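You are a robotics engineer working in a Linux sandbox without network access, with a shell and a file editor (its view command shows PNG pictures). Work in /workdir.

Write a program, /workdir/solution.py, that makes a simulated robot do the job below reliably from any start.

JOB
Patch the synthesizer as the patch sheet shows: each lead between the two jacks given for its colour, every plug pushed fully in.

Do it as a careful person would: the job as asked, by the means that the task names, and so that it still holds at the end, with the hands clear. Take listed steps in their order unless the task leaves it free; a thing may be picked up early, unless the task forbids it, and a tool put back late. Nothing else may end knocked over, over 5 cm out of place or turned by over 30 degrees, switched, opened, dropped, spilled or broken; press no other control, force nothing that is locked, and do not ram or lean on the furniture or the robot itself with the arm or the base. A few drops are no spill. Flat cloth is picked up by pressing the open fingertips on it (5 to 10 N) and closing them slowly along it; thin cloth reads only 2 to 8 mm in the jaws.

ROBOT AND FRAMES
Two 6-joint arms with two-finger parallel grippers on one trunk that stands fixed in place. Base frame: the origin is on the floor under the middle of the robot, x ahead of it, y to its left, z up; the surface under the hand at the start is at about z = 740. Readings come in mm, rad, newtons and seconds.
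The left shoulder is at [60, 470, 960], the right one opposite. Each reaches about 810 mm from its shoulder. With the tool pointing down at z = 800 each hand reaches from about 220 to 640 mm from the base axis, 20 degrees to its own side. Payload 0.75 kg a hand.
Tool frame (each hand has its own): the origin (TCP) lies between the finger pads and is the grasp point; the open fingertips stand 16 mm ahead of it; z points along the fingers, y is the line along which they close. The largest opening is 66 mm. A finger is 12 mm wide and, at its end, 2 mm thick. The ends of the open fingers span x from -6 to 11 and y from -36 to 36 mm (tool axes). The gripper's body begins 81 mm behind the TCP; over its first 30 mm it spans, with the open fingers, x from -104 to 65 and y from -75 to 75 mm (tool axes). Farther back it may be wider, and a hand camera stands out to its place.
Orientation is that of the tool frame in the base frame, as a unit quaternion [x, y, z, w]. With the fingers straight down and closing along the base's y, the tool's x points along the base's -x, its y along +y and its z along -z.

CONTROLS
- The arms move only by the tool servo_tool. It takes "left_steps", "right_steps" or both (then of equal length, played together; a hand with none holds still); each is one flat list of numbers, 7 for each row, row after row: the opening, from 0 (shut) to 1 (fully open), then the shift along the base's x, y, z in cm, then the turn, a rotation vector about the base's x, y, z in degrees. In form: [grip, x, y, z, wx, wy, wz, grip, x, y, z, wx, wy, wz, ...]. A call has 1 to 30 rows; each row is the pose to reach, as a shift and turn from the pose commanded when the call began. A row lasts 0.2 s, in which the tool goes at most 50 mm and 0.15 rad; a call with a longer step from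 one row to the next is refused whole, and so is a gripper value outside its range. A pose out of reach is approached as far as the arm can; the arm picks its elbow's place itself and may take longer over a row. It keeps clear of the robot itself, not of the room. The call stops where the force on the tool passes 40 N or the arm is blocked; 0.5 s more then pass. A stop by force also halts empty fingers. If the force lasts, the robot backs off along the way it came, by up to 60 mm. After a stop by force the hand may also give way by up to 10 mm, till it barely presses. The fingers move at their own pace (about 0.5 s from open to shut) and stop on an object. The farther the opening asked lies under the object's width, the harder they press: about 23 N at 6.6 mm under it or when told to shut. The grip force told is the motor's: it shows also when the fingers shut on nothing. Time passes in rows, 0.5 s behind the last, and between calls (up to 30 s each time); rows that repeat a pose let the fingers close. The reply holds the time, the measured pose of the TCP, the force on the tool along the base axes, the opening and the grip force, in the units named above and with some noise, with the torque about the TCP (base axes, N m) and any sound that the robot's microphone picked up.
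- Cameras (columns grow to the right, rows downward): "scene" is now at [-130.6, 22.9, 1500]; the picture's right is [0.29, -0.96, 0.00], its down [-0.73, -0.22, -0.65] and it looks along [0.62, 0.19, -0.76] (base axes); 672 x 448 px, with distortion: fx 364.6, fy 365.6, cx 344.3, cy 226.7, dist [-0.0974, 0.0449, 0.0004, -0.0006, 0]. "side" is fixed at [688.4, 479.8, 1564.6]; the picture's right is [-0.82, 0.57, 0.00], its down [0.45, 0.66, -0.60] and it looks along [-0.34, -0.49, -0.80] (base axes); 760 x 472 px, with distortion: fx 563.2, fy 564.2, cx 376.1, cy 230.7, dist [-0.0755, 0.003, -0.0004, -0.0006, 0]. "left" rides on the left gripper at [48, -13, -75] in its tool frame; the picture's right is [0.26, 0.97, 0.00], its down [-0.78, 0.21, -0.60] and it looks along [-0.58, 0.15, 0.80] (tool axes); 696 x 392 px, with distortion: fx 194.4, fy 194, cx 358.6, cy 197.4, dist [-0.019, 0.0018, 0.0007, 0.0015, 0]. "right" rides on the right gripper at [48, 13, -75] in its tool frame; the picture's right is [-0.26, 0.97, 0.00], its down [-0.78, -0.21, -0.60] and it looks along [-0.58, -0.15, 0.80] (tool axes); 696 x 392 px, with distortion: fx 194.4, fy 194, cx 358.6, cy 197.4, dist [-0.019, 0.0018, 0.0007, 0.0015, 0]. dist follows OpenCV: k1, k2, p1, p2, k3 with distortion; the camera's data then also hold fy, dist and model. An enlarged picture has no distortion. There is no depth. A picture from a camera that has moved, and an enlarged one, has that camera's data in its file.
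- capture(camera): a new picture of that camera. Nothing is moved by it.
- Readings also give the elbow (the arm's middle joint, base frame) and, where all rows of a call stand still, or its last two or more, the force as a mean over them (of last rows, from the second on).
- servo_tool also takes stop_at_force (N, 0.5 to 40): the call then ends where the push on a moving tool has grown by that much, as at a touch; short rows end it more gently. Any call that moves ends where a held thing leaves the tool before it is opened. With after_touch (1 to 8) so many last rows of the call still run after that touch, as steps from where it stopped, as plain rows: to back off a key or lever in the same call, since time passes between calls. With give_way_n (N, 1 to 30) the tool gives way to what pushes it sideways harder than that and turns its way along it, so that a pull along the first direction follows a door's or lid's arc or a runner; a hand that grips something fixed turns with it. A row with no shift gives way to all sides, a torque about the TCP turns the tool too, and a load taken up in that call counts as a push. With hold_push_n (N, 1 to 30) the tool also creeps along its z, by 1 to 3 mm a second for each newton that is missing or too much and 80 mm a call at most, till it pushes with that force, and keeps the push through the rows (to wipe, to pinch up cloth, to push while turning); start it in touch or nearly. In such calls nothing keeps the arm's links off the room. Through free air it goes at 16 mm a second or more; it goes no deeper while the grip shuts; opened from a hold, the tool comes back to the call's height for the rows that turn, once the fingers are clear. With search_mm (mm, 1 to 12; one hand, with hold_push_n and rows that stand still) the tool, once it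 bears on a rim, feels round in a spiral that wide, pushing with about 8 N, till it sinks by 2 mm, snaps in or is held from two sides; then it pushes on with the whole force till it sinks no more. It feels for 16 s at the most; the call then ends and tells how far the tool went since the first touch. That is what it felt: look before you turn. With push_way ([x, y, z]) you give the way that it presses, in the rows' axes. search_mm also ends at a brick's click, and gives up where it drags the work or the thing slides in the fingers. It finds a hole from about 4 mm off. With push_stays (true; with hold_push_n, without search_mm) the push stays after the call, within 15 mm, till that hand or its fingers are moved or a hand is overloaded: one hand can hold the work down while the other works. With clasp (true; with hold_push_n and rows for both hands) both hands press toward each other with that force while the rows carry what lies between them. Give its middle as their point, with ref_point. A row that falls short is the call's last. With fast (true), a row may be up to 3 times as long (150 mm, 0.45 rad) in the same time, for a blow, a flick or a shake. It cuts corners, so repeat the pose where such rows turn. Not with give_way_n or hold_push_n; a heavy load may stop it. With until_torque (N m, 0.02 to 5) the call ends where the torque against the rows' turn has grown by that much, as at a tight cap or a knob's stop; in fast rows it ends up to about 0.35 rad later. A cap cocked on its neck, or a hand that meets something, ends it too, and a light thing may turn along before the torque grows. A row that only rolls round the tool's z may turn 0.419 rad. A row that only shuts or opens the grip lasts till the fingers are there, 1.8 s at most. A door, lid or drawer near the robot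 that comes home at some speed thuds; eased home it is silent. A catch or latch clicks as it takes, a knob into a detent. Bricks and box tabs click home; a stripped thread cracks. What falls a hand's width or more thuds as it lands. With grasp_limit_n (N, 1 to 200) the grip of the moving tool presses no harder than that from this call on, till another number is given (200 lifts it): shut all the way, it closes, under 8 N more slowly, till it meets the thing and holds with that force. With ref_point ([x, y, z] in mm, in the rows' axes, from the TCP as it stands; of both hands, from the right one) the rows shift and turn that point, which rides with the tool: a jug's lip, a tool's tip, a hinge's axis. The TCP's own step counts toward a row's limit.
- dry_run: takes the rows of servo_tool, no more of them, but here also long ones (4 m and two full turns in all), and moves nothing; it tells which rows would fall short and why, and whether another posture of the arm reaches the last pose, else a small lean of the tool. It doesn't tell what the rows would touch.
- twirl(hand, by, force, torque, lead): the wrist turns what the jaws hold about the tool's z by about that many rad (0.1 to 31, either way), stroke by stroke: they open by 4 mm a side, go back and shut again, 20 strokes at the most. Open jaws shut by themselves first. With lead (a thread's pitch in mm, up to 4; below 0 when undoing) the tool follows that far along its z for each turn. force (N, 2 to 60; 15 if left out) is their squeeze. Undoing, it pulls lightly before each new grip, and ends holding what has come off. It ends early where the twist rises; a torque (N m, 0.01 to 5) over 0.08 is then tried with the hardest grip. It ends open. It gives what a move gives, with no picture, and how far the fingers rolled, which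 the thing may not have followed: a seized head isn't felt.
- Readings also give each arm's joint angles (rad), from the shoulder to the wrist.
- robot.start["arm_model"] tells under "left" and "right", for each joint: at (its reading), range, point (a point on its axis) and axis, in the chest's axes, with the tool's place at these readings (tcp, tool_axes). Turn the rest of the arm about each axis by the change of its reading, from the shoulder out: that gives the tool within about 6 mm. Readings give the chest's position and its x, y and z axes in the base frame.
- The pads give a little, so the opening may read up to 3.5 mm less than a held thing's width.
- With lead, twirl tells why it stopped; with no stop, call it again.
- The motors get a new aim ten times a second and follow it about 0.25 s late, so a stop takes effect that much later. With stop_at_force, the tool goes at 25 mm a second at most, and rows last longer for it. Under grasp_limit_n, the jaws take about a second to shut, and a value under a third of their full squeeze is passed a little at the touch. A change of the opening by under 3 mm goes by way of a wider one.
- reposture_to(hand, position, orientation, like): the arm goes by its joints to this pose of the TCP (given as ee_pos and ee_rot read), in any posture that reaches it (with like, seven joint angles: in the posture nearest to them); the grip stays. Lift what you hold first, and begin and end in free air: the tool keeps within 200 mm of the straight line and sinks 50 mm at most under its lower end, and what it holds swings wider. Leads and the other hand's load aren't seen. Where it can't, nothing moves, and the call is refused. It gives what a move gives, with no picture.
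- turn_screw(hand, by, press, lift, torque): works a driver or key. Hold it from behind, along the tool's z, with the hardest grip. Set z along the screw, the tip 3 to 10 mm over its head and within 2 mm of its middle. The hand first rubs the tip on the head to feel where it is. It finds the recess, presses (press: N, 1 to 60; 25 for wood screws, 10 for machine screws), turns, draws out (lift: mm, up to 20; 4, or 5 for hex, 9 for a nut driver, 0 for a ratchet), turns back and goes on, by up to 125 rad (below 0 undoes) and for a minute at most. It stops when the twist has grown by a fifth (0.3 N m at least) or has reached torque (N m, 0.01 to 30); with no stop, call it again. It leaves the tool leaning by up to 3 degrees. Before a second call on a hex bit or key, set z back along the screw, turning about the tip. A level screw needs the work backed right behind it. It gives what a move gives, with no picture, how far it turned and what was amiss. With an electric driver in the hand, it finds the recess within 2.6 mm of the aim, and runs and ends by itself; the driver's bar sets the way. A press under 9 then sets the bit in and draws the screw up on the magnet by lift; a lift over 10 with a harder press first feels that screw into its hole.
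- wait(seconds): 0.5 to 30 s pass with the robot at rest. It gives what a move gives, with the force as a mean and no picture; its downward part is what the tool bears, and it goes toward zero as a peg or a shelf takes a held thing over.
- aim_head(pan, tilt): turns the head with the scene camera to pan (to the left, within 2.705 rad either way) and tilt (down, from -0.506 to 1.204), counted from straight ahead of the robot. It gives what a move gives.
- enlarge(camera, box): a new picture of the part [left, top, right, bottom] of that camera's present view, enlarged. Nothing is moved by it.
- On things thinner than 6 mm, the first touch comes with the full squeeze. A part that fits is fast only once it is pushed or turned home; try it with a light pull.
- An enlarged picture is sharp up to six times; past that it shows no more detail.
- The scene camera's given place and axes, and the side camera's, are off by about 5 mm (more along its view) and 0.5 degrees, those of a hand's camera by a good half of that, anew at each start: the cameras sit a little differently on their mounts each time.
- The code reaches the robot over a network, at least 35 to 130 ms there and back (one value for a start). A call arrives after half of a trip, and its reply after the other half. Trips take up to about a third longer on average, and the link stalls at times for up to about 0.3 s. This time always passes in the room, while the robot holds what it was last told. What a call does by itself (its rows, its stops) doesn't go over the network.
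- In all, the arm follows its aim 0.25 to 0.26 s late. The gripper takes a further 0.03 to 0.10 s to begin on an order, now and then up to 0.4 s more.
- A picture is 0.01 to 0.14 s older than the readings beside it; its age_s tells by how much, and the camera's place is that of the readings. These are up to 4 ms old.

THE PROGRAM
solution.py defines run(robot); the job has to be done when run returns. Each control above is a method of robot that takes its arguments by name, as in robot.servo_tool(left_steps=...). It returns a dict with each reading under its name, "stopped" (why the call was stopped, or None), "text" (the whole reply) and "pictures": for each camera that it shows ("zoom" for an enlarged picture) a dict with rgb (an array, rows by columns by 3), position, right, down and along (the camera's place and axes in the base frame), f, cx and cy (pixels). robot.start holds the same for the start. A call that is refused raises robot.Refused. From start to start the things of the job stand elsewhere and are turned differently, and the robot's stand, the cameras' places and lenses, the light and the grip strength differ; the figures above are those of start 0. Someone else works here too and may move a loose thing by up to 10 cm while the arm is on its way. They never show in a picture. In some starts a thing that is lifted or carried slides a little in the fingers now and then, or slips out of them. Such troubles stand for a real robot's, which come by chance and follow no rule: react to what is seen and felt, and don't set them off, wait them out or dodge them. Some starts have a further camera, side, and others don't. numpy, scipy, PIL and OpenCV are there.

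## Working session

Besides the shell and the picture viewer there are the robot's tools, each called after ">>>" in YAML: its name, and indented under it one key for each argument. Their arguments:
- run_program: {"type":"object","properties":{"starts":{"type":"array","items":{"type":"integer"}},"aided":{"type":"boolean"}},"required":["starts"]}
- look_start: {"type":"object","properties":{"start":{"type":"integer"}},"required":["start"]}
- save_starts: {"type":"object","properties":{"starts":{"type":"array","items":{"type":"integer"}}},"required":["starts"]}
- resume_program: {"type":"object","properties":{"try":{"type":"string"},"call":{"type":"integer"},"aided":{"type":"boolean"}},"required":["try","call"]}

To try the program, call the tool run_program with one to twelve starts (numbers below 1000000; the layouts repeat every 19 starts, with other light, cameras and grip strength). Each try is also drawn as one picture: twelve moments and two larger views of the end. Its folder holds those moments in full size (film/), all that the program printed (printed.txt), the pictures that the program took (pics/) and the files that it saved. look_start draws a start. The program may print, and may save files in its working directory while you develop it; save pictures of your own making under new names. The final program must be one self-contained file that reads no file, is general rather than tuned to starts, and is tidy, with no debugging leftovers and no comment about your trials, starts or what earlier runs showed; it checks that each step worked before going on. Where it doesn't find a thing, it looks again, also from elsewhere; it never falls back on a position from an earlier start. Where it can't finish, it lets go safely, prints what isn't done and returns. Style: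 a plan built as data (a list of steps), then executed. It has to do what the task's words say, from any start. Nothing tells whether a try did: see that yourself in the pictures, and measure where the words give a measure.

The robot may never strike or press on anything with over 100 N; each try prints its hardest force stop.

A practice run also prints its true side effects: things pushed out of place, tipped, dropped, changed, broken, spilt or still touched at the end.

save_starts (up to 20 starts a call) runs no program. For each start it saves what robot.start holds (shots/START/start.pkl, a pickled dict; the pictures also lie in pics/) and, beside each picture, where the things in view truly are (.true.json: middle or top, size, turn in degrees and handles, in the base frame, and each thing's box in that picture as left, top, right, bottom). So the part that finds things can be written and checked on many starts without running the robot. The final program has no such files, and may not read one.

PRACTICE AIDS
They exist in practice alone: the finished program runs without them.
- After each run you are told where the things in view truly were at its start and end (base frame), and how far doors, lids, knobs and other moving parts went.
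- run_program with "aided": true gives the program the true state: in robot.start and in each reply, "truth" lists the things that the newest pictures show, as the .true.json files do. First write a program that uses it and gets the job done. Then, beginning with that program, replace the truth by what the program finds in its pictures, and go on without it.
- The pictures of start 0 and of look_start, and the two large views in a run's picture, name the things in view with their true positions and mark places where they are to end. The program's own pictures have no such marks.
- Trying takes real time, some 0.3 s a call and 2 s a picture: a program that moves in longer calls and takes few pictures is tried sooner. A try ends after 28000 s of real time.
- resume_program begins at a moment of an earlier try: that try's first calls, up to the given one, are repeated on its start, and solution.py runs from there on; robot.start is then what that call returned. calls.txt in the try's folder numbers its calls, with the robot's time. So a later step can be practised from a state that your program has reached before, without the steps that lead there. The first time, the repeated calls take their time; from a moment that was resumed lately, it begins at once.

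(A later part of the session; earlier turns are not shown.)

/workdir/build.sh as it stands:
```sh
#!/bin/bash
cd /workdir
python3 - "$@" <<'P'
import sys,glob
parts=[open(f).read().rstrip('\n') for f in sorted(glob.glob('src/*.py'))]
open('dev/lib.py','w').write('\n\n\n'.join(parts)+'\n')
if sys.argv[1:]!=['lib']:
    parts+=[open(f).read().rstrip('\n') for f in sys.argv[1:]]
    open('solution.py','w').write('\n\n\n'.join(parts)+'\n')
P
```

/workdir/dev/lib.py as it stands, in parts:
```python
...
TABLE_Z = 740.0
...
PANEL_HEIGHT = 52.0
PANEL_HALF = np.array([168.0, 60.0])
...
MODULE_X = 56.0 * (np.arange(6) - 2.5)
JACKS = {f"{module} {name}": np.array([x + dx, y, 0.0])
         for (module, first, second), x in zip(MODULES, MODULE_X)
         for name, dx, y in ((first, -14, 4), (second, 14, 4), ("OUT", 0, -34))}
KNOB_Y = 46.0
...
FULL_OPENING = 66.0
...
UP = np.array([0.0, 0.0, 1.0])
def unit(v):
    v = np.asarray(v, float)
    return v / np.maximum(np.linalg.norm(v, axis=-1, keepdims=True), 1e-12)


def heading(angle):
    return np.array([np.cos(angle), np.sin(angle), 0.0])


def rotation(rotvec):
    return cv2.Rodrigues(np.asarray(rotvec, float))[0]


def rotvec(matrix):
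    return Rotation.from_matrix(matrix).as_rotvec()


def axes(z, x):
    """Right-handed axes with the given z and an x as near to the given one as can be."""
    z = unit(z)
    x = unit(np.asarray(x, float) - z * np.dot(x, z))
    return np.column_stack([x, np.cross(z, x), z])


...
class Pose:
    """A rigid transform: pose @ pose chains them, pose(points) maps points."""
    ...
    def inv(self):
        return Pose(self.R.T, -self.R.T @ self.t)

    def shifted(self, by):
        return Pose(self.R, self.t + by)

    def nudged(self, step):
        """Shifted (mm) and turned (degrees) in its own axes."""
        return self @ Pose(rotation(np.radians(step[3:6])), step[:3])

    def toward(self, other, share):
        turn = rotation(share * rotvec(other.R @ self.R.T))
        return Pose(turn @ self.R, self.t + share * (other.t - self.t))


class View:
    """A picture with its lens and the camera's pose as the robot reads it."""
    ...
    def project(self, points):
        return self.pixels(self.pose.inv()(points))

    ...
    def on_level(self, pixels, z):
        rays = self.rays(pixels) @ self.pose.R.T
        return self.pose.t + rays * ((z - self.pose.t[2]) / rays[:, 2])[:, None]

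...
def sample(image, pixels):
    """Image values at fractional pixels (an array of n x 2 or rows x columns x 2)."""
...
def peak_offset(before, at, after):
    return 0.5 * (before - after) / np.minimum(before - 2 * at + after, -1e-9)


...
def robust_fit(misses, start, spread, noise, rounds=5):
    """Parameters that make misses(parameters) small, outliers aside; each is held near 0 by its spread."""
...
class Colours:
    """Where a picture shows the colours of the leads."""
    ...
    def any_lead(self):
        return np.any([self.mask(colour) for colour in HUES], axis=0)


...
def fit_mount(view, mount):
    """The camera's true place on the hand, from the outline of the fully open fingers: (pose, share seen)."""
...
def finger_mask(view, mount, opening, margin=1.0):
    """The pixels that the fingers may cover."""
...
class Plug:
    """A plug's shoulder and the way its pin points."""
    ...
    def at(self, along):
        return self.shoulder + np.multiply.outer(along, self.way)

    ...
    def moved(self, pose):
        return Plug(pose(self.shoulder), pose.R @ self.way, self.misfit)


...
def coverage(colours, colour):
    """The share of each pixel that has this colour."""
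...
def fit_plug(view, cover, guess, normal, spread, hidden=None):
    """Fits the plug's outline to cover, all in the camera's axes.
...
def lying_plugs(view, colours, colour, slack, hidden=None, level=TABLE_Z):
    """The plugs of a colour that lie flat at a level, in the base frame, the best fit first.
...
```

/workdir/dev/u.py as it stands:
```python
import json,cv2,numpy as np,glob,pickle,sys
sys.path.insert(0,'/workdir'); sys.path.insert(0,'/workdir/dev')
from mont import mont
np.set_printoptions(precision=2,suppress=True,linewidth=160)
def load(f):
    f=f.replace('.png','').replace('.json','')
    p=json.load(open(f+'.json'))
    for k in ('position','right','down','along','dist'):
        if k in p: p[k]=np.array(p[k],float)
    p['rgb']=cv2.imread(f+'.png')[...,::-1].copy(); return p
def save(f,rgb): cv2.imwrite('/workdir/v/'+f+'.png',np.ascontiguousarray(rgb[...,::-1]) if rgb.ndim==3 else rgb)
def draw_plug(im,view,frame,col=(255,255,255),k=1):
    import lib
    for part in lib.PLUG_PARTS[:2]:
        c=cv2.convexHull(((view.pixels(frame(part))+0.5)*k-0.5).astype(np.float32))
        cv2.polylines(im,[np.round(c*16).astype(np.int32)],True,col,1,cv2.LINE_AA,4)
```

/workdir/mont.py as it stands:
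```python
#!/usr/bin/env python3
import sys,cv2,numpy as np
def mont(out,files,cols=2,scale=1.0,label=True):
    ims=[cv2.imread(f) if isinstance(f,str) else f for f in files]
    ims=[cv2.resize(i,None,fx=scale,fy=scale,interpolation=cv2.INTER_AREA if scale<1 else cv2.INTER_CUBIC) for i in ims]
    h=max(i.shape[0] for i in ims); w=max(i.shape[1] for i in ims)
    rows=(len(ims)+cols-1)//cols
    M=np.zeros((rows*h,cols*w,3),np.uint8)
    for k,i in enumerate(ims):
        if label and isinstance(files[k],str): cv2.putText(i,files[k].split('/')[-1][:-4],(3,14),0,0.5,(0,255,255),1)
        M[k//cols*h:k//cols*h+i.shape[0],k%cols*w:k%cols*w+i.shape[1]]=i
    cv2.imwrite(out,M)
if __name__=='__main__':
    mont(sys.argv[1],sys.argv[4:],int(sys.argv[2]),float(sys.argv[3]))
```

View /workdir/v/a.png

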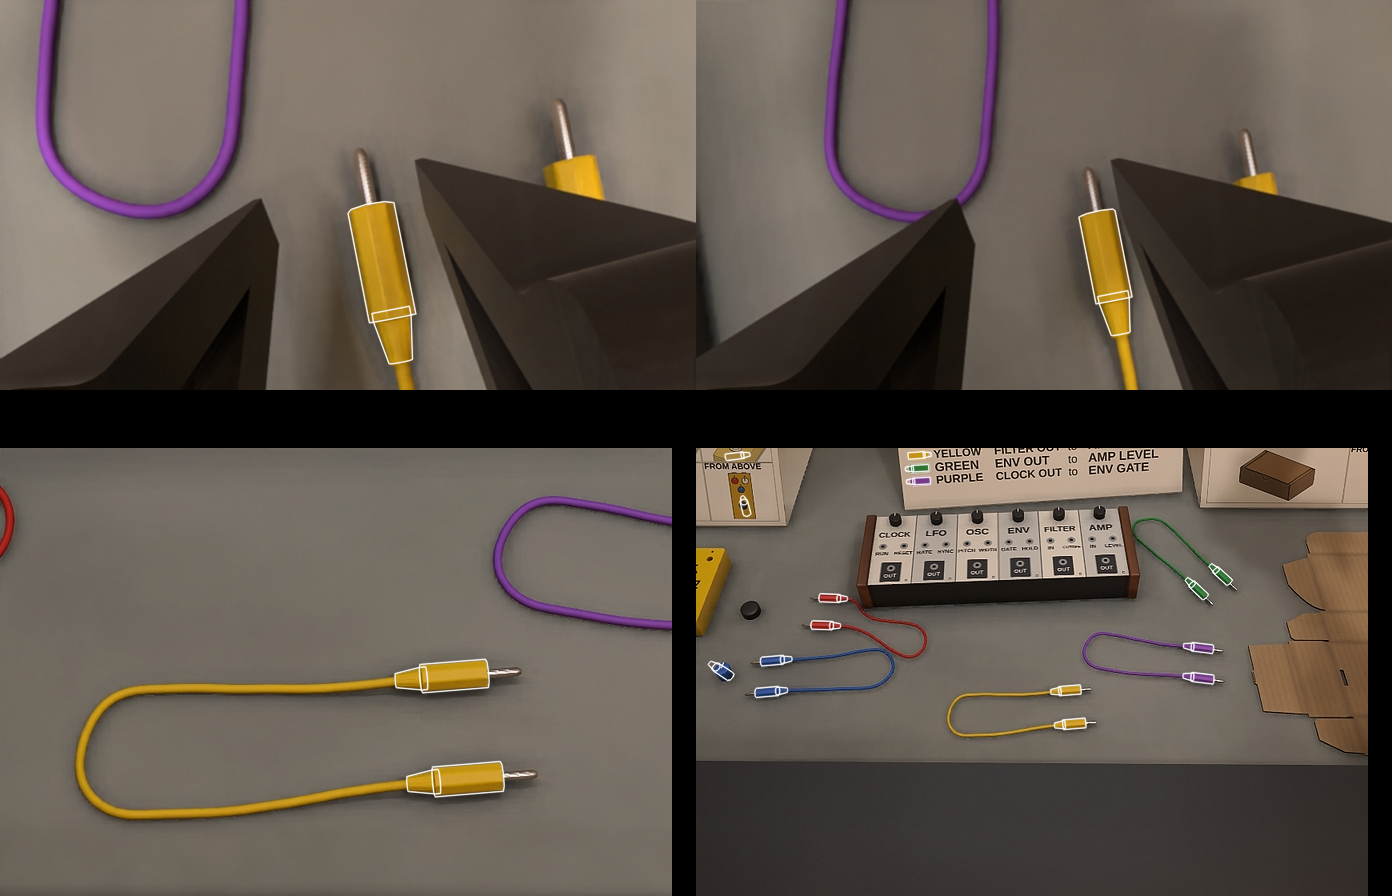

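```bash
cd /workdir/src; cat > 40_panel.py <<'E'
# ---------------------------------------------------------------- the synthesizer's panel

PRINT_SCALE = 4.0


def panel_grid(scale, half=PANEL_HALF):
    """Points of the panel, one for each pixel of a picture of it."""
    x, y = np.meshgrid(*[(np.arange(round(2 * h * scale)) + 0.5) / scale - h for h in half])
    return np.stack([x, y, 0 * x], -1)


def drawn_panel(scale, half=PANEL_HALF):
    """The panel's main marks, without its lettering."""
    x, y, _ = np.moveaxis(panel_grid(scale, half), -1, 0)
    picture = np.full(x.shape, 185, np.float32)
    for middle in MODULE_X:
        picture[(np.abs(x - middle) < 13) & (np.abs(y + 40) < 16)] = 48
        picture[np.abs(x - middle - 28) < 0.5] = 60
    for jack in JACKS.values():
        gap = np.hypot(x - jack[0], y - jack[1])
        picture[gap < 5.3] = 125
        picture[gap < 2.2] = 20
    picture[(np.abs(x) > PANEL_HALF[0]) | (y < -PANEL_HALF[1])] = 40
    picture[y > PANEL_HALF[1]] = 100
    return picture


def spot_panel(view):
    """The panel's rough pose in a picture of the table: (pose, likeness)."""
    scale, half = 0.5, PANEL_HALF + 10
    pattern = cv2.resize(drawn_panel(2.0, half), None, fx=0.25, fy=0.25, interpolation=cv2.INTER_AREA)
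    pattern = cv2.GaussianBlur(pattern, (0, 0), 1.0)
    area = panel_grid(scale, (520, 340))
    middle = view.on_level(view.size / 2, TABLE_Z + PANEL_HEIGHT)[0]
    best = (None, -1.0)
    for yaw in np.radians(np.arange(-150, -29, 1.5)):
        pose = Pose(rotation(yaw * UP), middle)
        flat = cv2.GaussianBlur(sample(view.grey, view.project(pose(area))), (0, 0), 0.8)
        _, likeness, _, (column, row) = cv2.minMaxLoc(cv2.matchTemplate(flat, pattern, cv2.TM_CCOEFF_NORMED))
        if likeness > best[1]:
            best = (Pose(pose.R, pose(area[row, column] + [*(half - 0.5 / scale), 0])), likeness)
    return best


def panel_matches(view, camera, picture, reach, size, hidden):
    """Points of the panel's picture and the pixels where the view shows them; camera is in the panel's axes."""
    width, height = view.size
    lens = np.array([[view.focal[0], 0, view.centre[0]], [0, view.focal[1], view.centre[1]], [0, 0, 1]])
    to_camera = camera.inv()
    to_pixels = lens @ np.column_stack([to_camera.R[:, :2], to_camera.t])
    step = 1 / PRINT_SCALE
    from_print = np.array([[step, 0, step / 2 - PANEL_HALF[0]], [0, step, step / 2 - PANEL_HALF[1]], [0, 0, 1]])
    tripled = np.array([[3, 0, 1], [0, 3, 1], [0, 0, 1.0]])
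    expected = cv2.warpPerspective(picture, tripled @ to_pixels @ from_print, (3 * width, 3 * height),
                                   borderMode=cv2.BORDER_REPLICATE)
    blur = max(0.7, reach / 16)
    expected = cv2.GaussianBlur(cv2.resize(expected, (width, height), interpolation=cv2.INTER_AREA), (0, 0), blur)
    seen = cv2.GaussianBlur(view.grey, (0, 0), blur)

    columns, rows = np.meshgrid(np.arange(width), np.arange(height))
    on_panel = np.stack([columns, rows, np.ones_like(rows)], -1) @ np.linalg.inv(to_pixels).T
    x, y = np.moveaxis(on_panel[..., :2] / np.maximum(on_panel[..., 2:], 1e-9), -1, 0)
    usable = (np.abs(x) < PANEL_HALF[0] - 2) & (y > 1 - PANEL_HALF[1]) & (y < KNOB_Y - 10)
    if hidden is not None:
        usable &= ~hidden
    roomy = cv2.blur(usable.astype(np.float32), (2 * size + 1,) * 2) > 0.7
    roomy[:size + 2] = roomy[-size - 2:] = roomy[:, :size + 2] = roomy[:, -size - 2:] = False
    corners = cv2.goodFeaturesToTrack(expected, 160, 0.02, size * 0.9, mask=roomy.astype(np.uint8), blockSize=size)

    points, pixels = [], []
    for c, r in [] if corners is None else corners[:, 0].astype(int):
        patch = np.s_[r - size:r + size + 1, c - size:c + size + 1]
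        left, top = max(c - size - reach, 0), max(r - size - reach, 0)
        around = seen[top:r + size + reach + 1, left:c + size + reach + 1]
        mask = None if usable[patch].all() else usable[patch].astype(np.float32)
        likeness = np.nan_to_num(cv2.matchTemplate(around, expected[patch], cv2.TM_CCOEFF_NORMED, mask=mask),
                                 posinf=0, neginf=0)
        _, best, _, (i, j) = cv2.minMaxLoc(likeness)
        if 0.65 < best < 1.01 and 0 < i < likeness.shape[1] - 1 and 0 < j < likeness.shape[0] - 1:
            points.append([x[r, c], y[r, c], 0])
            pixels.append([left + size + i + peak_offset(*likeness[j, i - 1:i + 2]),
                           top + size + j + peak_offset(*likeness[j - 1:j + 2, i])])
    return np.array(points), np.array(pixels)


def track_panel(view, carrier, mount, picture, spread, reaches, hidden=None):
    """Refines the pose, in the panel's axes, of what carries the camera: (pose, marks that agree).

    The view must be free of distortion.
    """
    x, agree = np.zeros(6), 0
    for reach in reaches:
        points, pixels = panel_matches(view, carrier.nudged(x) @ mount, picture, reach,
                                       20 if reach > 12 else 12, hidden)
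        if len(points) < 6:
            return carrier, 0

        def misses(y):
            return (view.pixels((carrier.nudged(y) @ mount).inv()(points)) - pixels).ravel()

        def gaps(y):
            return np.linalg.norm(misses(y).reshape(-1, 2), axis=1)

        if reach > 12:
            x = consensus(misses, x, spread)
        for noise in (reach / 8, max(0.4, reach / 24)):
            x = robust_fit(misses, x, spread, min(noise, 3), 3)[0]
        agree = int((gaps(x) < 1.2).sum())
    track_panel.debug = points, pixels, gaps(x) #DEV
    return carrier.nudged(x), agree


def consensus(misses, start, spread):
    """The parameters, each set fitted to three matches, that most of the matches agree with."""
    r = misses(start).reshape(-1, 2)
    J = np.stack([(misses(start + step).reshape(-1, 2) - r) / 0.01 for step in 0.01 * np.eye(len(start))], -1)
    prior = np.diag(4 / np.square(spread))
    best = (-1.0, start)
    for picks in np.random.default_rng(0).integers(len(r), size=(150, 3)):
        A = J[picks].reshape(6, -1)
        x = start - np.linalg.solve(A.T @ A + prior, A.T @ r[picks].ravel() + prior @ start)
        x = x - np.linalg.solve(A.T @ A + prior, A.T @ misses(x).reshape(-1, 2)[picks].ravel() + prior @ x)
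        support = np.exp(-(misses(x).reshape(-1, 2) ** 2).sum(1) / 32).sum() - 0.2 * np.sum((x / spread) ** 2)
        best = max(best, (support, x), key=lambda found: found[0])
    return best[1]


def level_panel(view, camera):
    """The panel's pose in the base frame, given a fixed camera's pose in the panel's axes."""
    pose = view.pose @ camera.inv()
    return Pose(axes(UP, pose.R[:, 0]), view.on_level(view.project(pose.t), TABLE_Z + PANEL_HEIGHT)[0])
E
cd ..; ./build.sh lib; cd dev; cat > t3.py <<'E'
from u import *
from lib import *
import time
P2='/workdir/runs/002_start0/pics/'; P='/workdir/runs/004_start0/pics/'
t=time.time(); pose,l=spot_panel(View(load(P2+'008_zoom'))); print(pose.t,pose.R[:,1],l,time.time()-t)
v=View(load(P2+'004_zoom'))
mount=pose.inv()@v.pose
c,n=track_panel(v,Pose(),mount,drawn_panel(PRINT_SCALE),np.array([5,5,8,.5,.5,2]),(12,4,3)); print(c.t,np.degrees(rotvec(c.R)),n,len(track_panel.debug[2]),np.median(track_panel.debug[2]))
cam=c@mount; pose=level_panel(v,cam); print(pose.t,pose.R[:,1],pose([-84,46,0]))
pic=cv2.remap(v.grey,v.pixels(cam.inv()(panel_grid(PRINT_SCALE))).astype(np.float32),None,cv2.INTER_CUBIC)
s=pickle.load(open('/workdir/shots/0/start.pkl','rb')); h='right'
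v=View(s['pictures'][h]); T=Pose(Rotation.from_quat(s[h+'_ee_rot']).as_matrix(),s[h+'_ee_pos']); M0=T.inv()@v.pose
M,q=fit_mount(v,M0)
ims=[]
for f,o in (('021',11),('022',11),('027',11),('034',11),('041',11),('048',66)):
    v=View(load(P+f+'_zoom')); tool=pose.inv()@v.pose@M0.inv(); t=time.time()
    T,n=track_panel(v,tool,M,pic,np.array([8,8,8,4,4,4.]),(64,20,6,3),finger_mask(v,M,o))
    pts,px,g=track_panel.debug
    print(f,T.t,T.t-tool.t,np.degrees(rotvec(tool.R.T@T.R)),n,len(g),np.median(g).round(2),round(time.time()-t,2))
    im=v.rgb.copy()
    for a,b in zip(px,g): cv2.circle(im,tuple(np.round(a).astype(int)),2,(0,255,0) if b<1.2 else (255,0,0),-1)
    for j in JACKS.values(): cv2.drawMarker(im,tuple(np.round(np.clip(v.pixels((T@M).inv()(j)),-999,999)).astype(int)),(0,0,255),0,8)
    ims.append(im[...,::-1].copy())
mont('/workdir/v/a.png',ims,2,1)
E
python3 t3.py
```

```text
[489.61  46.3  792.  ] [1.   0.05 0.  ] 0.8032261729240417 1.3903107643127441
[-0.6  -1.44 -1.06] [-0.73  0.22  0.4 ] 42 42 0.28605575863497507
[492.    45.84 792.  ] [ 1.    0.05 -0.  ] [534.14 131.84 792.  ]
021 [ 67.22 -10.5   62.47] [  0.97 -13.29   1.55] [-0.51 -1.38 -1.77] 43 44 0.25 0.27
022 [66.26  2.89 60.92] [0. 0. 0.] [0. 0. 0.] 0 44 0.25 0.03
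027 [67.34 -9.59 41.76] [  1.05 -13.28   1.31] [-0.45 -1.28 -1.79] 74 84 0.41 0.32
034 [ 74.21 -14.9   33.45] [  2.43 -17.13  -2.11] [-0.77  0.08 -2.23] 89 98 0.41 0.36
041 [63.82 -7.   45.23] [  2.1  -10.58   2.42] [-0.16 -2.31 -0.94] 51 58 0.38 0.25
048 [ 86.94 -25.14  79.99] [ 6.84 -7.87 -0.45] [ 1.38 -1.15  0.01] 75 79 0.39 0.39
```

View /workdir/v/a.png

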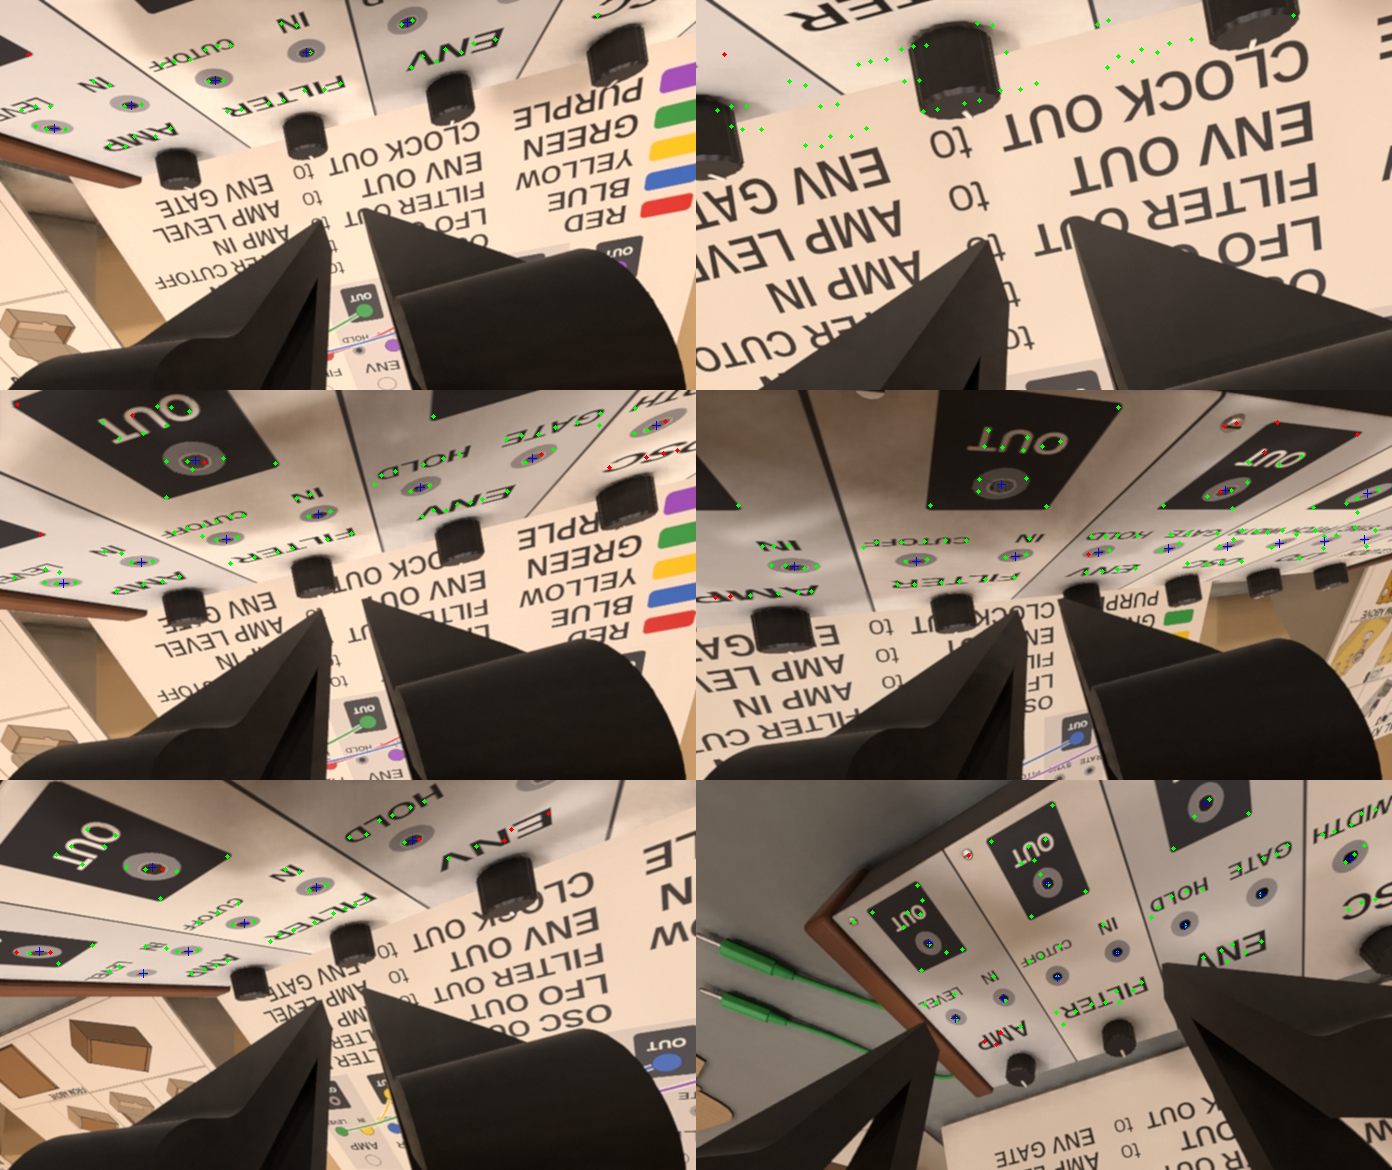

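```bash
cd /workdir/src; cat > 50_hand.py <<'E'
# ---------------------------------------------------------------- the hands

def enlarged(robot, camera, size, middle, zoom):
    """A new picture round a pixel of a camera's view."""
    extent = np.round(size / zoom)
    corner = np.clip(np.round(np.ravel(middle) - extent / 2), 0, size - extent)
    reply = robot.enlarge(camera=camera, box=[int(n) for n in (*corner, *(corner + extent))])
    return View(reply["pictures"]["zoom"])


class Hand:
    """One arm with its gripper and camera. Its poses are those that the motors read."""

    def __init__(self, robot, name):
        self.robot, self.name, self.reply = robot, name, robot.start
        self.side = 1 if name == "left" else -1
        self.lens = View(robot.start["pictures"][name])
        self.read_mount = self.pose.inv() @ self.lens.pose
        self.mount, self.mount_seen = fit_mount(self.lens, self.read_mount)
        self.grip = FULL_OPENING

    def reading(self, what):
        return np.array(self.reply[f"{self.name}_{what}"], float)

    @property
    def pose(self):
        return Pose(Rotation.from_quat(self.reading("ee_rot")).as_matrix(), self.reading("ee_pos"))

    @property
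    def opening(self):
        return float(self.reading("grip_width"))

    def play(self, poses, grip=None, **options):
        """Runs through the poses, one to a row. Returns why it stopped, or None."""
        self.grip = self.grip if grip is None else grip
        origin = self.pose
        for first in range(0, len(poses), 30):
            rows = [[self.grip / FULL_OPENING, *(pose.t - origin.t) / 10, *np.degrees(rotvec(pose.R @ origin.R.T))]
                    for pose in poses[first:first + 30]]
            self.reply = self.robot.servo_tool(**{f"{self.name}_steps": np.ravel(rows).tolist()}, **options)
            if self.reply["stopped"]:
                return self.reply["stopped"]
            origin = poses[first + len(rows) - 1]
        return None

    def move(self, *targets, grip=None, pace=30.0, rest=0, **options):
        """Goes straight through the targets by at most pace mm a row, then rests for some rows."""
        poses = rows_through([self.pose, *targets], pace)
        return self.play(poses + poses[-1:] * rest, grip, **options)

    def look(self, point, zoom):
        """An enlarged picture round a point given in the tool's axes."""
        return enlarged(self.robot, self.name, self.lens.size, self.lens.pixels(self.mount.inv()(point)), zoom)


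def rows_through(targets, pace, turn=0.13):
    poses = []
    for a, b in zip(targets, targets[1:]):
        count = int(max(np.linalg.norm(b.t - a.t) / pace, np.linalg.norm(rotvec(b.R @ a.R.T)) / turn)) + 1
        poses += [a.toward(b, (i + 1) / count) for i in range(count)]
    return poses
E
cd ../dev; cat > log.py <<'E'
import pickle
np.set_printoptions(precision=2,suppress=True,linewidth=200)
_out=open('out.txt','w')
def P(*a): print(*a,file=_out,flush=True)
class Logged:
    def __init__(s,r): s.r=r; s.start=r.start; s.n=0; s.log=[]; s.truth=None
    def __getattr__(s,name):
        f=getattr(s.r,name)
        if name=='Refused': return f
        def g(**k):
            s.n+=1; r=f(**k)
            for c,p in r['pictures'].items():
                cv2.imwrite(f'c{s.n:03d}.jpg',p['rgb'][...,::-1],[cv2.IMWRITE_JPEG_QUALITY,90])
            if r.get('truth'): s.truth=r['truth']
            s.log.append((s.n,name,k,{a:b for a,b in r.items() if a!='pictures'}))
            extra=[l for l in r['text'].split('\n') if not l.startswith(('left_','right_','time','chest','head','left joints','right joints','taken')) and 'times; it has' not in l]
            if extra: P('   ',s.n,name,extra)
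            return r
        return g
    def save(s): pickle.dump(s.log,open('log.pkl','wb'))
    def true(s,c): return [(t['centre'],t['yaw'],t['tilt']) for t in s.truth or [] if t['name']==c+' plug']
def show(h,tag=''):
    P(h.robot.n,tag,'t',h.reply['time'],h.pose.t,'F',h.reading('force'),'g',h.opening,h.reading('grip_force'))
E
cat > e3.py <<'E'
TILT=np.radians(35)
WAY=np.array([np.cos(TILT),0,np.sin(TILT)]); TUP=np.array([np.sin(TILT),0,-np.cos(TILT)])
G=np.array([-2,0,16.])+5.1*TUP
class X:
  def __init__(s,robot):
    s.robot=robot; s.H={n:Hand(robot,n) for n in ('left','right')}
    for h in s.H.values(): s.park(h)
    robot.aim_head(pan=0,tilt=0.9); s.head=View(robot.capture(camera='scene')['pictures']['scene'])
    v=s.scene([420,0,750],1.9); pose,l=spot_panel(v); s.wide=v
    v=s.scene(pose.t,4); mount=pose.inv()@v.pose
    c,n=track_panel(v,Pose(),mount,drawn_panel(PRINT_SCALE),np.array([5,5,8,.5,.5,2]),(12,4,3))
    cam=c@mount; s.panel=level_panel(v,cam)
    s.pic=cv2.remap(v.grey,v.pixels(cam.inv()(panel_grid(PRINT_SCALE))).astype(np.float32),None,cv2.INTER_CUBIC)
  def park(s,h): h.move(Pose(axes(-UP,[-1,0,0]),[300,420*h.side,1000]),grip=30)
  def scene(s,p,z): return enlarged(s.robot,'scene',s.head.size,s.head.project(p),z)
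  def see(s,h,colour,guess,zoom,spread):
    v=h.look(guess.middle,zoom); C=Colours(v.rgb); m=h.mount.inv()
    p=fit_plug(v,coverage(C,colour),guess.moved(m),m.R@TUP,spread,finger_mask(v,h.mount,h.opening,0.4)); q=p.moved(h.mount)
    P(s.robot.n,' plug in tool',q.at(-15)-G,'phi',np.degrees(np.arctan2(q.way[0],q.way[2])).round(1),'y',np.degrees(q.way[1]).round(1),'misfit',round(p.misfit,2),p.x[5:],s.robot.true(colour)); return q,v
  def pick(s,h,colour,plug):
    def grasp(plug,up):
        w=unit(plug.way*[1,1,0]); R=axes(w*np.sin(TILT)-UP*np.cos(TILT),w); return Pose(R,plug.at(-15)+up*UP-R@G)
    h.move(grasp(plug,120),grasp(plug,40),grip=36); show(h,'hover')
    v=h.look(G,2); ps=lying_plugs(v,Colours(v.rgb),colour,(10,5),finger_mask(v,h.mount,h.opening))
    p=min(ps,key=lambda p:np.linalg.norm(p.middle-plug.middle)).moved(h.pose@h.mount@v.pose.inv()); P(p.at(-11),p.way,p.misfit)
    h.move(grasp(p,14),grip=26,pace=10); show(h,'low')
    for up in (14,4,-1):
        p=s.see(h,colour,p.moved(h.pose.inv()),3,[4,4,4,5,5])[0].moved(h.pose); P(p.at(-11),p.way)
        T=grasp(p,up); h.move(T,pace=4); show(h,'down'); P('  miss',h.pose.t-T.t)
    p=s.see(h,colour,p.moved(h.pose.inv()),3,[4,4,4,5,5])[0].moved(h.pose); P(p.at(-11),p.way)
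    s.scene(p.middle,6)
    h.move(h.pose,grip=0,rest=2); show(h,'closed')
    q=Plug(G+15*WAY,WAY)
    q=s.see(h,colour,q,3,[4,4,4,5,8])[0]
    h.move(h.pose.shifted([0,0,50]),pace=10); show(h,'lifted')
    q=s.see(h,colour,q,3,[4,4,4,5,8])[0]; s.scene(h.pose.t,6)
    return q
  def over(s,h,q,jack,az,up):
    f=heading(np.radians(90+az)); R=axes(-UP,f)@axes(q.way,[0,0,1]).T
    return Pose(R,JACKS[jack]+up*UP-R@q.tip)
  def locate(s,h,colour,q,first=False):
    v=h.look(q.at(5),2); C=Colours(v.rgb); fm=finger_mask(v,h.mount,h.opening,0.4)
    hid=cv2.dilate((C.any_lead()|fm).astype(np.uint8),np.ones((5,5),np.uint8))>0
    T,n=track_panel(v,s.link.inv()@h.pose,h.mount,s.pic,np.array([8,8,8,4,4,4.]),(64,20,6,3) if first else (20,6,3),hid)
    m=h.mount.inv(); p=fit_plug(v,coverage(C,colour),q.moved(m),m.R@TUP,[2,2,2,3,5],fm).moved(h.mount)
    if n>10: s.link=h.pose@T.inv()
    P(s.robot.n,' loc',n,'tip',T(q.tip),'now',T(p.tip),np.degrees(T.R@p.way)[:2],'phi',np.degrees(np.arctan2(p.way[0],p.way[2])).round(1),p.at(-15)-G,round(p.misfit,2),s.robot.true(colour))
    return T
  def insert(s,h,colour,q,jack,az):
    s.link=s.panel
    T=s.link@s.over(h,q,jack,az,25)
    h.move(h.pose.shifted([0,0,50]),T.shifted([-40,0,20]),T,pace=20); show(h,'over')
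    s.locate(h,colour,q,True)
    for up in (8,4,4,4,0,-4,-8,-12,-16,-18):
        T=s.link@s.over(h,q,jack,az,up); h.move(T,pace=4); show(h,f'up {up}'); P('  miss',h.pose.t-T.t)
        s.locate(h,colour,q)
    h.look(q.shoulder,5)
    h.move(h.pose,grip=22,rest=2); s.locate(h,colour,q)
    h.move(h.pose@Pose(None,[0,0,-40]),pace=10); h.look(G,2); h.move(h.pose.shifted([-60,0,80])); s.park(h)
    s.wide=s.scene([420,0,750],1.9); P(s.robot.true(colour)); s.scene(s.panel.t,3.5)
def run(robot):
    robot=Logged(robot)
    try:
        s=X(robot); h=s.H['left']
        ps=[p for p in lying_plugs(s.wide,Colours(s.wide.rgb),'red',(.3,1)) if p.misfit<1]
        q=s.pick(h,'red',min(ps,key=lambda p:p.middle[0]))
        s.insert(h,'red',q,'OSC OUT',-15)
    finally: robot.save()
E
cd ..; ./build.sh dev/log.py dev/e3.py
```

```text
(no output)
```

>>> run_program:
  starts: [0]
  aided: true

```text
start 0: the program ran to its end; ended at 51 s after 53 calls; force stops 3, the hardest at 44 N; side effects: none; picture: runs/006_start0/film.png
truly, at the start (base frame, mm): red patch lead middle [397.0, 198.0, 742.0]; red plug middle [401.0, 282.0, 745.0], turned -1.0 degrees; red plug middle [445.0, 281.0, 745.0], turned -1.0 degrees; blue patch lead middle [336.0, 240.0, 742.0]; blue plug middle [303.0, 328.0, 745.0], turned 7.0 degrees; blue plug middle [347.0, 333.0, 745.0], turned 7.0 degrees; yellow patch lead middle [279.0, 49.0, 742.0]; yellow plug middle [309.0, -40.0, 745.0], turned -175.0 degrees; yellow plug middle [265.0, -44.0, 745.0], turned -175.0 degrees; green patch lead middle [546.0, -183.0, 742.0]; green plug middle [482.0, -253.0, 745.0], turned 124.0 degrees; green plug middle [458.0, -216.0, 745.0], turned 124.0 degrees; purple patch lead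 middle [361.0, -114.0, 742.0]; purple plug middle [369.0, -208.0, 745.0], turned 172.0 degrees; purple plug middle [326.0, -201.0, 745.0], turned 172.0 degrees; lfo knob middle [542.0, 141.0, 799.0], turned to 135.0 degrees (shut 0.0, open 270.0)
truly, at the end (base frame, mm): red patch lead middle [397.0, 198.0, 742.0]; red plug middle [401.0, 282.0, 745.0], turned -1.0 degrees; red plug middle [445.0, 281.0, 745.0], turned -1.0 degrees; blue patch lead middle [336.0, 240.0, 742.0]; blue plug middle [303.0, 328.0, 745.0], turned 7.0 degrees; blue plug middle [347.0, 333.0, 745.0], turned 7.0 degrees; yellow patch lead middle [279.0, 49.0, 742.0]; yellow plug middle [309.0, -40.0, 745.0], turned -175.0 degrees; yellow plug middle [265.0, -44.0, 745.0], turned -175.0 degrees; green patch lead middle [546.0, -183.0, 742.0]; green plug middle [482.0, -253.0, 745.0], turned 124.0 degrees; green plug middle [458.0, -216.0, 745.0], turned 124.0 degrees; purple patch lead middle [361.0, -114.0, 742.0]; purple plug middle [369.0, -208.0, 745.0], turned 172.0 degrees; purple plug middle [326.0, -201.0, 745.0], turned 172.0 degrees; white knob middle [330.0, 438.0, 748.0], turned -90.0 degrees
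truly, parts that move: lfo knob turns from 0 (shut) to 270 (open) degrees: 135 at the start, 135 to 135 on the way, 135 at the end
```

```bash
cd /workdir; R=$(ls -d runs/* | tail -1); cat $R/out.txt; ls $R | tr '\n' ' '
```

```text
7 hover t 12.6 [392.  267.6 795.7] F [ 0.1 -0.2  1.3] g 36.3 0.0
[396.96 280.72 734.92] [ 0.02  1.   -0.06] 0.2627005585884411
9 low t 14.1 [393.5 269.4 774.9] F [-19.6  10.4  30.1] g 22.5 0.0
10  plug in tool [-15.38   2.87  22.31] phi 52.2 y 1.5 misfit 0.17 [24.41 -0.17] [([401.0, 282.0, 745.0], -1.0, 90), ([445.0, 281.0, 745.0], -1.0, 90)]
[397.11 281.19 738.54] [ 0.02  1.   -0.05]
    11 servo_tool ['stops so far: 1, the hardest at 44 N', 'stopped in row 3 (left hand): the force on the tool passed its limit at 44 N (the readings are from after the stop); the commanded pose is now the measured one']
11 down t 15.3 [393.8 269.4 775.2] F [-1.5 -1.3  5.1] g 24.5 0.0
  miss [-3.09 -0.26 13.32]
12  plug in tool [-15.54   1.93  22.09] phi 51.9 y 1.7 misfit 0.16 [24.64 -0.25] [([401.0, 282.0, 745.0], -1.0, 90), ([445.0, 281.0, 745.0], -1.0, 90)]
[396.71 281.05 738.94] [ 0.02  1.   -0.05]
    13 servo_tool ['stops so far: 2, the hardest at 44 N', 'stopped in row 6 (left hand): the force on the tool passed its limit at 40 N (the readings are from after the stop); the commanded pose is now the measured one']
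13 down t 17.6 [395.5 269.5 775. ] F [-0.7 -0.1  0.4] g 25.3 0.1
  miss [-0.98 -0.01 22.71]
14  plug in tool [-15.35   0.1   22.08] phi 52.1 y 2.0 misfit 0.16 [25.41 -0.18] [([401.0, 282.0, 745.0], -1.0, 90), ([445.0, 281.0, 745.0], -1.0, 90)]
[396.65 281.12 738.77] [ 0.02  1.   -0.05]
    15 servo_tool ['stops so far: 3, the hardest at 44 N', 'stopped in row 7 (left hand): the force on the tool passed its limit at 40 N (the readings are from after the stop); the commanded pose is now the measured one']
15 down t 20.0 [398.  269.6 774.2] F [-0.6  0.1  0.3] g 25.8 0.0
  miss [ 1.56  0.01 27.07]
16  plug in tool [-14.76  -3.01  21.1 ] phi 52.0 y 2.1 misfit 0.16 [23.62 -0.39] [([401.0, 282.0, 745.0], -1.0, 90), ([445.0, 281.0, 745.0], -1.0, 90)]
[396.54 281.1  738.99] [ 0.02  1.   -0.05]
    18 servo_tool ['stops so far: 3, the hardest at 44 N']
18 closed t 21.6 [397.9 269.5 773.7] F [ 0.9 -1.2  0.1] g 0.0 17.0
19  plug in tool [-5.87 -2.25  0.24] phi 54.3 y 0.9 misfit inf [-0. -0.] [([401.0, 282.0, 745.0], -1.0, 90), ([445.0, 281.0, 745.0], -1.0, 90)]
    20 servo_tool ['stops so far: 3, the hardest at 44 N']
20 lifted t 23.6 [395.6 272.8 812. ] F [-0.2  0.7 -2.1] g 0.0 17.7
21  plug in tool [-5.87 -2.25  0.24] phi 54.3 y 0.9 misfit inf [0. 0.] [([401.0, 282.0, 745.0], -1.0, 90), ([445.0, 281.0, 745.0], -1.0, 90)]
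    23 servo_tool ['stops so far: 3, the hardest at 44 N']
23 over t 28.8 [447.   75.1 862.3] F [-1.8  2.2  0.9] g 0.0 17.1
24  loc 74 tip [-14.55 -36.03  43.19] now [-14.55 -36.03  43.19] [-0.5   2.15] phi 54.3 [-5.87 -2.25  0.24] inf [([401.0, 282.0, 745.0], -1.0, 90), ([445.0, 281.0, 745.0], -1.0, 90)]
    25 servo_tool ['stops so far: 3, the hardest at 44 N']
25 up 8 t 31.8 [450.7  83.5 831.1] F [0.2 0.3 1.6] g 0.0 17.0
  miss [ 1.72 -5.76  3.61]
26  loc 94 tip [-21.66 -32.98  11.22] now [-21.66 -32.98  11.22] [0.57 0.59] phi 54.3 [-5.87 -2.25  0.24] inf [([401.0, 282.0, 745.0], -1.0, 90), ([445.0, 281.0, 745.0], -1.0, 90)]
    27 servo_tool ['stops so far: 3, the hardest at 44 N']
27 up 4 t 33.4 [450.9  89.5 823.7] F [ 0.3 -1.5  1.5] g 0.0 16.8
  miss [ 1.42  0.09 -0.38]
28  loc 87 tip [-27.69 -33.19   3.53] now [-27.69 -33.19   3.53] [ 0.13 -0.08] phi 54.3 [-5.87 -2.25  0.24] inf [([401.0, 282.0, 745.0], -1.0, 90), ([445.0, 281.0, 745.0], -1.0, 90)]
    29 servo_tool ['stops so far: 3, the hardest at 44 N']
29 up 4 t 34.6 [450.2  92.6 821.8] F [0.3 1.3 1.9] g 0.0 17.1
  miss [ 0.17  2.97 -2.38]
30  loc 78 tip [-30.95 -33.33   1.81] now [-30.95 -33.33   1.81] [-0.21 -0.21] phi 54.3 [-5.87 -2.25  0.24] inf [([401.0, 282.0, 745.0], -1.0, 90), ([445.0, 281.0, 745.0], -1.0, 90)]
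    31 servo_tool ['stops so far: 3, the hardest at 44 N']
31 up 4 t 35.7 [449.5  92.4 821.5] F [0.1 1.2 0.9] g 0.0 17.0
  miss [-0.16  2.6  -2.45]
32  loc 80 tip [-30.76 -34.33   1.27] now [-30.76 -34.33   1.27] [-0.46 -0.28] phi 54.3 [-5.87 -2.25  0.24] inf [([401.0, 282.0, 745.0], -1.0, 90), ([445.0, 281.0, 745.0], -1.0, 90)]
    33 servo_tool ['stops so far: 3, the hardest at 44 N']
33 up 0 t 36.8 [450.1  88.8 822.6] F [-0.3  0.7  1.1] g 0.0 17.2
  miss [ 0.28 -1.16  2.48]
34  loc 83 tip [-26.38 -33.49   3.  ] now [-26.38 -33.49   3.  ] [0.63 0.45] phi 54.3 [-5.87 -2.25  0.24] inf [([401.0, 282.0, 745.0], -1.0, 90), ([445.0, 281.0, 745.0], -1.0, 90)]
    35 servo_tool ['stops so far: 3, the hardest at 44 N']
35 up -4 t 38.2 [448.9  90.6 816.9] F [0.3 1.  0.4] g 0.0 17.1
  miss [-0.69  0.6   1.13]
36  loc 73 tip [-28.34 -34.77  -3.02] now [-28.34 -34.77  -3.02] [0.07 0.04] phi 54.3 [-5.87 -2.25  0.24] inf [([401.0, 282.0, 745.0], -1.0, 90), ([445.0, 281.0, 745.0], -1.0, 90)]
    37 servo_tool ['stops so far: 3, the hardest at 44 N']
37 up -8 t 39.5 [448.2  91.6 810.3] F [-1.2  3.   1.9] g 0.0 17.4
  miss [-1.41  1.34 -1.62]
38  loc 73 tip [-29.78 -35.69  -9.84] now [-29.78 -35.69  -9.84] [-0.46 -0.25] phi 54.3 [-5.87 -2.25  0.24] inf [([401.0, 282.0, 745.0], -1.0, 90), ([445.0, 281.0, 745.0], -1.0, 90)]
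    39 servo_tool ['stops so far: 3, the hardest at 44 N']
39 up -12 t 40.8 [449.2  89.7 807.7] F [-1.8  2.4  2.2] g 0.0 17.4
  miss [-0.59 -0.46 -0.31]
40  loc 70 tip [-27.58 -34.65 -12.4 ] now [-27.58 -34.65 -12.4 ] [-0.21 -0.15] phi 54.3 [-5.87 -2.25  0.24] inf [([401.0, 282.0, 745.0], -1.0, 90), ([445.0, 281.0, 745.0], -1.0, 90)]
    41 servo_tool ['stops so far: 3, the hardest at 44 N']
41 up -16 t 42.0 [449.9  88.4 804.8] F [-1.1  2.6  1.2] g 0.0 17.4
  miss [ 0.26 -1.85  0.76]
42  loc 63 tip [-25.98 -34.16 -15.15] now [-25.98 -34.16 -15.15] [0.19 0.1 ] phi 54.3 [-5.87 -2.25  0.24] inf [([401.0, 282.0, 745.0], -1.0, 90), ([445.0, 281.0, 745.0], -1.0, 90)]
    43 servo_tool ['stops so far: 3, the hardest at 44 N']
43 up -18 t 43.1 [450.6  87.1 804.6] F [-0.8  1.   3. ] g 0.0 17.1
  miss [ 0.68 -3.18  2.62]
44  loc 62 tip [-24.07 -33.25 -15.08] now [-24.07 -33.25 -15.08] [0.76 0.51] phi 54.3 [-5.87 -2.25  0.24] inf [([401.0, 282.0, 745.0], -1.0, 90), ([445.0, 281.0, 745.0], -1.0, 90)]
    46 servo_tool ['stops so far: 3, the hardest at 44 N']
47  loc 63 tip [-24.82 -33.2  -14.99] now [-19.66   1.92  -9.89] [ -5.63 -39.34] phi 98.6 [-35.42   4.1   47.4 ] 0.48 [([401.0, 282.0, 745.0], -1.0, 90), ([445.0, 281.0, 745.0], -1.0, 90)]
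    48 servo_tool ['stops so far: 3, the hardest at 44 N']
    50 servo_tool ['stops so far: 3, the hardest at 44 N']
    51 servo_tool ['stops so far: 3, the hardest at 44 N']
[([401.0, 282.0, 745.0], -1.0, 90), ([445.0, 281.0, 745.0], -1.0, 90)]
c004.jpg c005.jpg c006.jpg c008.jpg c010.jpg c012.jpg c014.jpg c016.jpg c017.jpg c019.jpg c021.jpg c022.jpg c024.jpg c026.jpg c028.jpg c030.jpg c032.jpg c034.jpg c036.jpg c038.jpg c040.jpg c042.jpg c044.jpg c045.jpg c047.jpg c049.jpg c052.jpg c053.jpg calls.txt film film.png log.pkl out.txt pics printed.txt solution.py 
```

```bash
cd /workdir; R=runs/006_start0; ./mont.py v/a.png 2 0.8 $R/c016.jpg $R/c017.jpg $R/film/04*.png $R/c044.jpg
```

```text
(no output)
```

View /workdir/v/a.png

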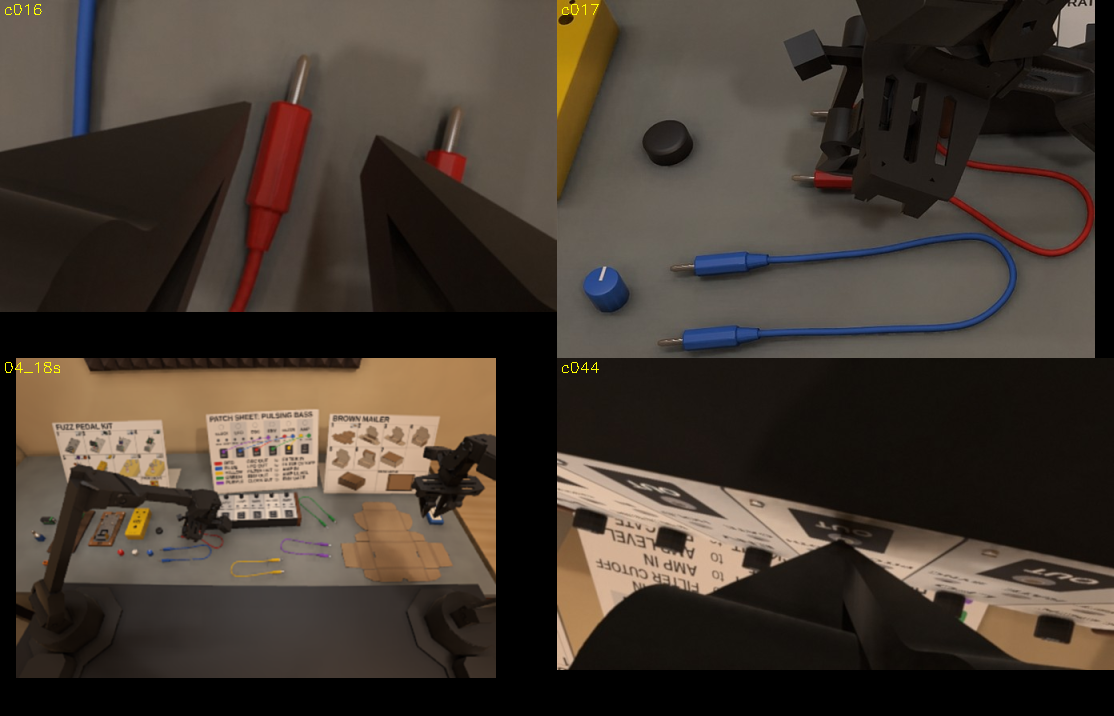

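```bash
cd /workdir/dev; python3 - <<'E'
from u import *
from lib import *
L=pickle.load(open('/workdir/runs/006_start0/log.pkl','rb'))
for n,name,k,r in L:
    if n in (7,9,11):
        F=np.array(r['left_force']); M=np.array(r['left_ft_torque'])*1000; R=Rotation.from_quat(r['left_ee_rot']).as_matrix()
        p=np.cross(F,M)/(F@F); print(n,F,M,'pitch',F@M/(F@F),r['left_joint angles'])
        if n==9:
            for t in (-60,-30,0,30,60): q=p+t*unit(F); print('  base',q+r['left_ee_pos'],'tool',R.T@q)
E
cat > e4.py <<'E'
def run(robot):
    robot=Logged(robot)
    h=Hand(robot,'left'); r=Hand(robot,'right'); r.move(Pose(axes(-UP,[-1,0,0]),[300,-420,1000]))
    R=axes([0.79,-0.21,-0.57],-UP); T=Pose(R,[450,85,880])
    h.move(T,grip=0); cmd=T.t.copy()
    def step(d,n=1,hold=0,**k):
        nonlocal cmd
        rows=[]
        for i in list(range(1,n+1))+[n]*hold: rows+=[0,*(np.array(d)*i/n/10),0,0,0]
        h.reply=robot.servo_tool(left_steps=[float(x) for x in rows],**k); cmd=cmd+d
        P(robot.n,h.reply['time'],'step',d,'err',h.pose.t-cmd,np.degrees(rotvec(h.pose.R@R.T)),'F',h.reading('force'),h.reading('joint angles')*1000)
    for i in range(5): step([0,0,0])
    for d in ([0,0,-20],[0,3,0],[0,-1,0],[0,-1,0],[0,-1,0],[2,0,0],[-1,0,0],[0,0,-3],[0,0,3],[0,20,0]):
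        step(d,n=2)
        for i in range(3): step([0,0,0])
    step([0,-20,0],2); h.reply=robot.wait(seconds=1); P(h.pose.t-cmd); h.reply=robot.wait(seconds=1); P(h.pose.t-cmd); h.reply=robot.wait(seconds=5); P(h.pose.t-cmd)
    step([0,20,0],2,10); step([0,0,0]);  step([0,-20,0],20); step([0,0,0])
    robot.save()
E
cd ..; ./build.sh dev/log.py dev/e4.py
```

```text
7 [ 0.1 -0.2  1.3] [50. 30. 60.] pitch 44.25287356321839 [0.759, 0.661, 0.0, 1.634, -0.436, 1.304, -0.627]
9 [-19.6  10.4  30.1] [-1140. -1220.  -380.] pitch -1.27437729291369 [0.761, 0.716, 0.0, 1.625, -0.459, 1.274, -0.555]
  base [448.38 222.85 752.18] tool [-52.1   54.09  -7.47]
  base [432.66 231.19 776.33] tool [-31.13  38.91 -22.63]
  base [416.94 239.53 800.48] tool [-10.17  23.73 -37.8 ]
  base [401.21 247.88 824.63] tool [ 10.8    8.55 -52.97]
  base [385.49 256.22 848.78] tool [ 31.76  -6.63 -68.14]
11 [-1.5 -1.3  5.1] [-130. -230.  -80.] pitch 2.87145242070117 [0.763, 0.717, 0.0, 1.625, -0.464, 1.278, -0.543]
```

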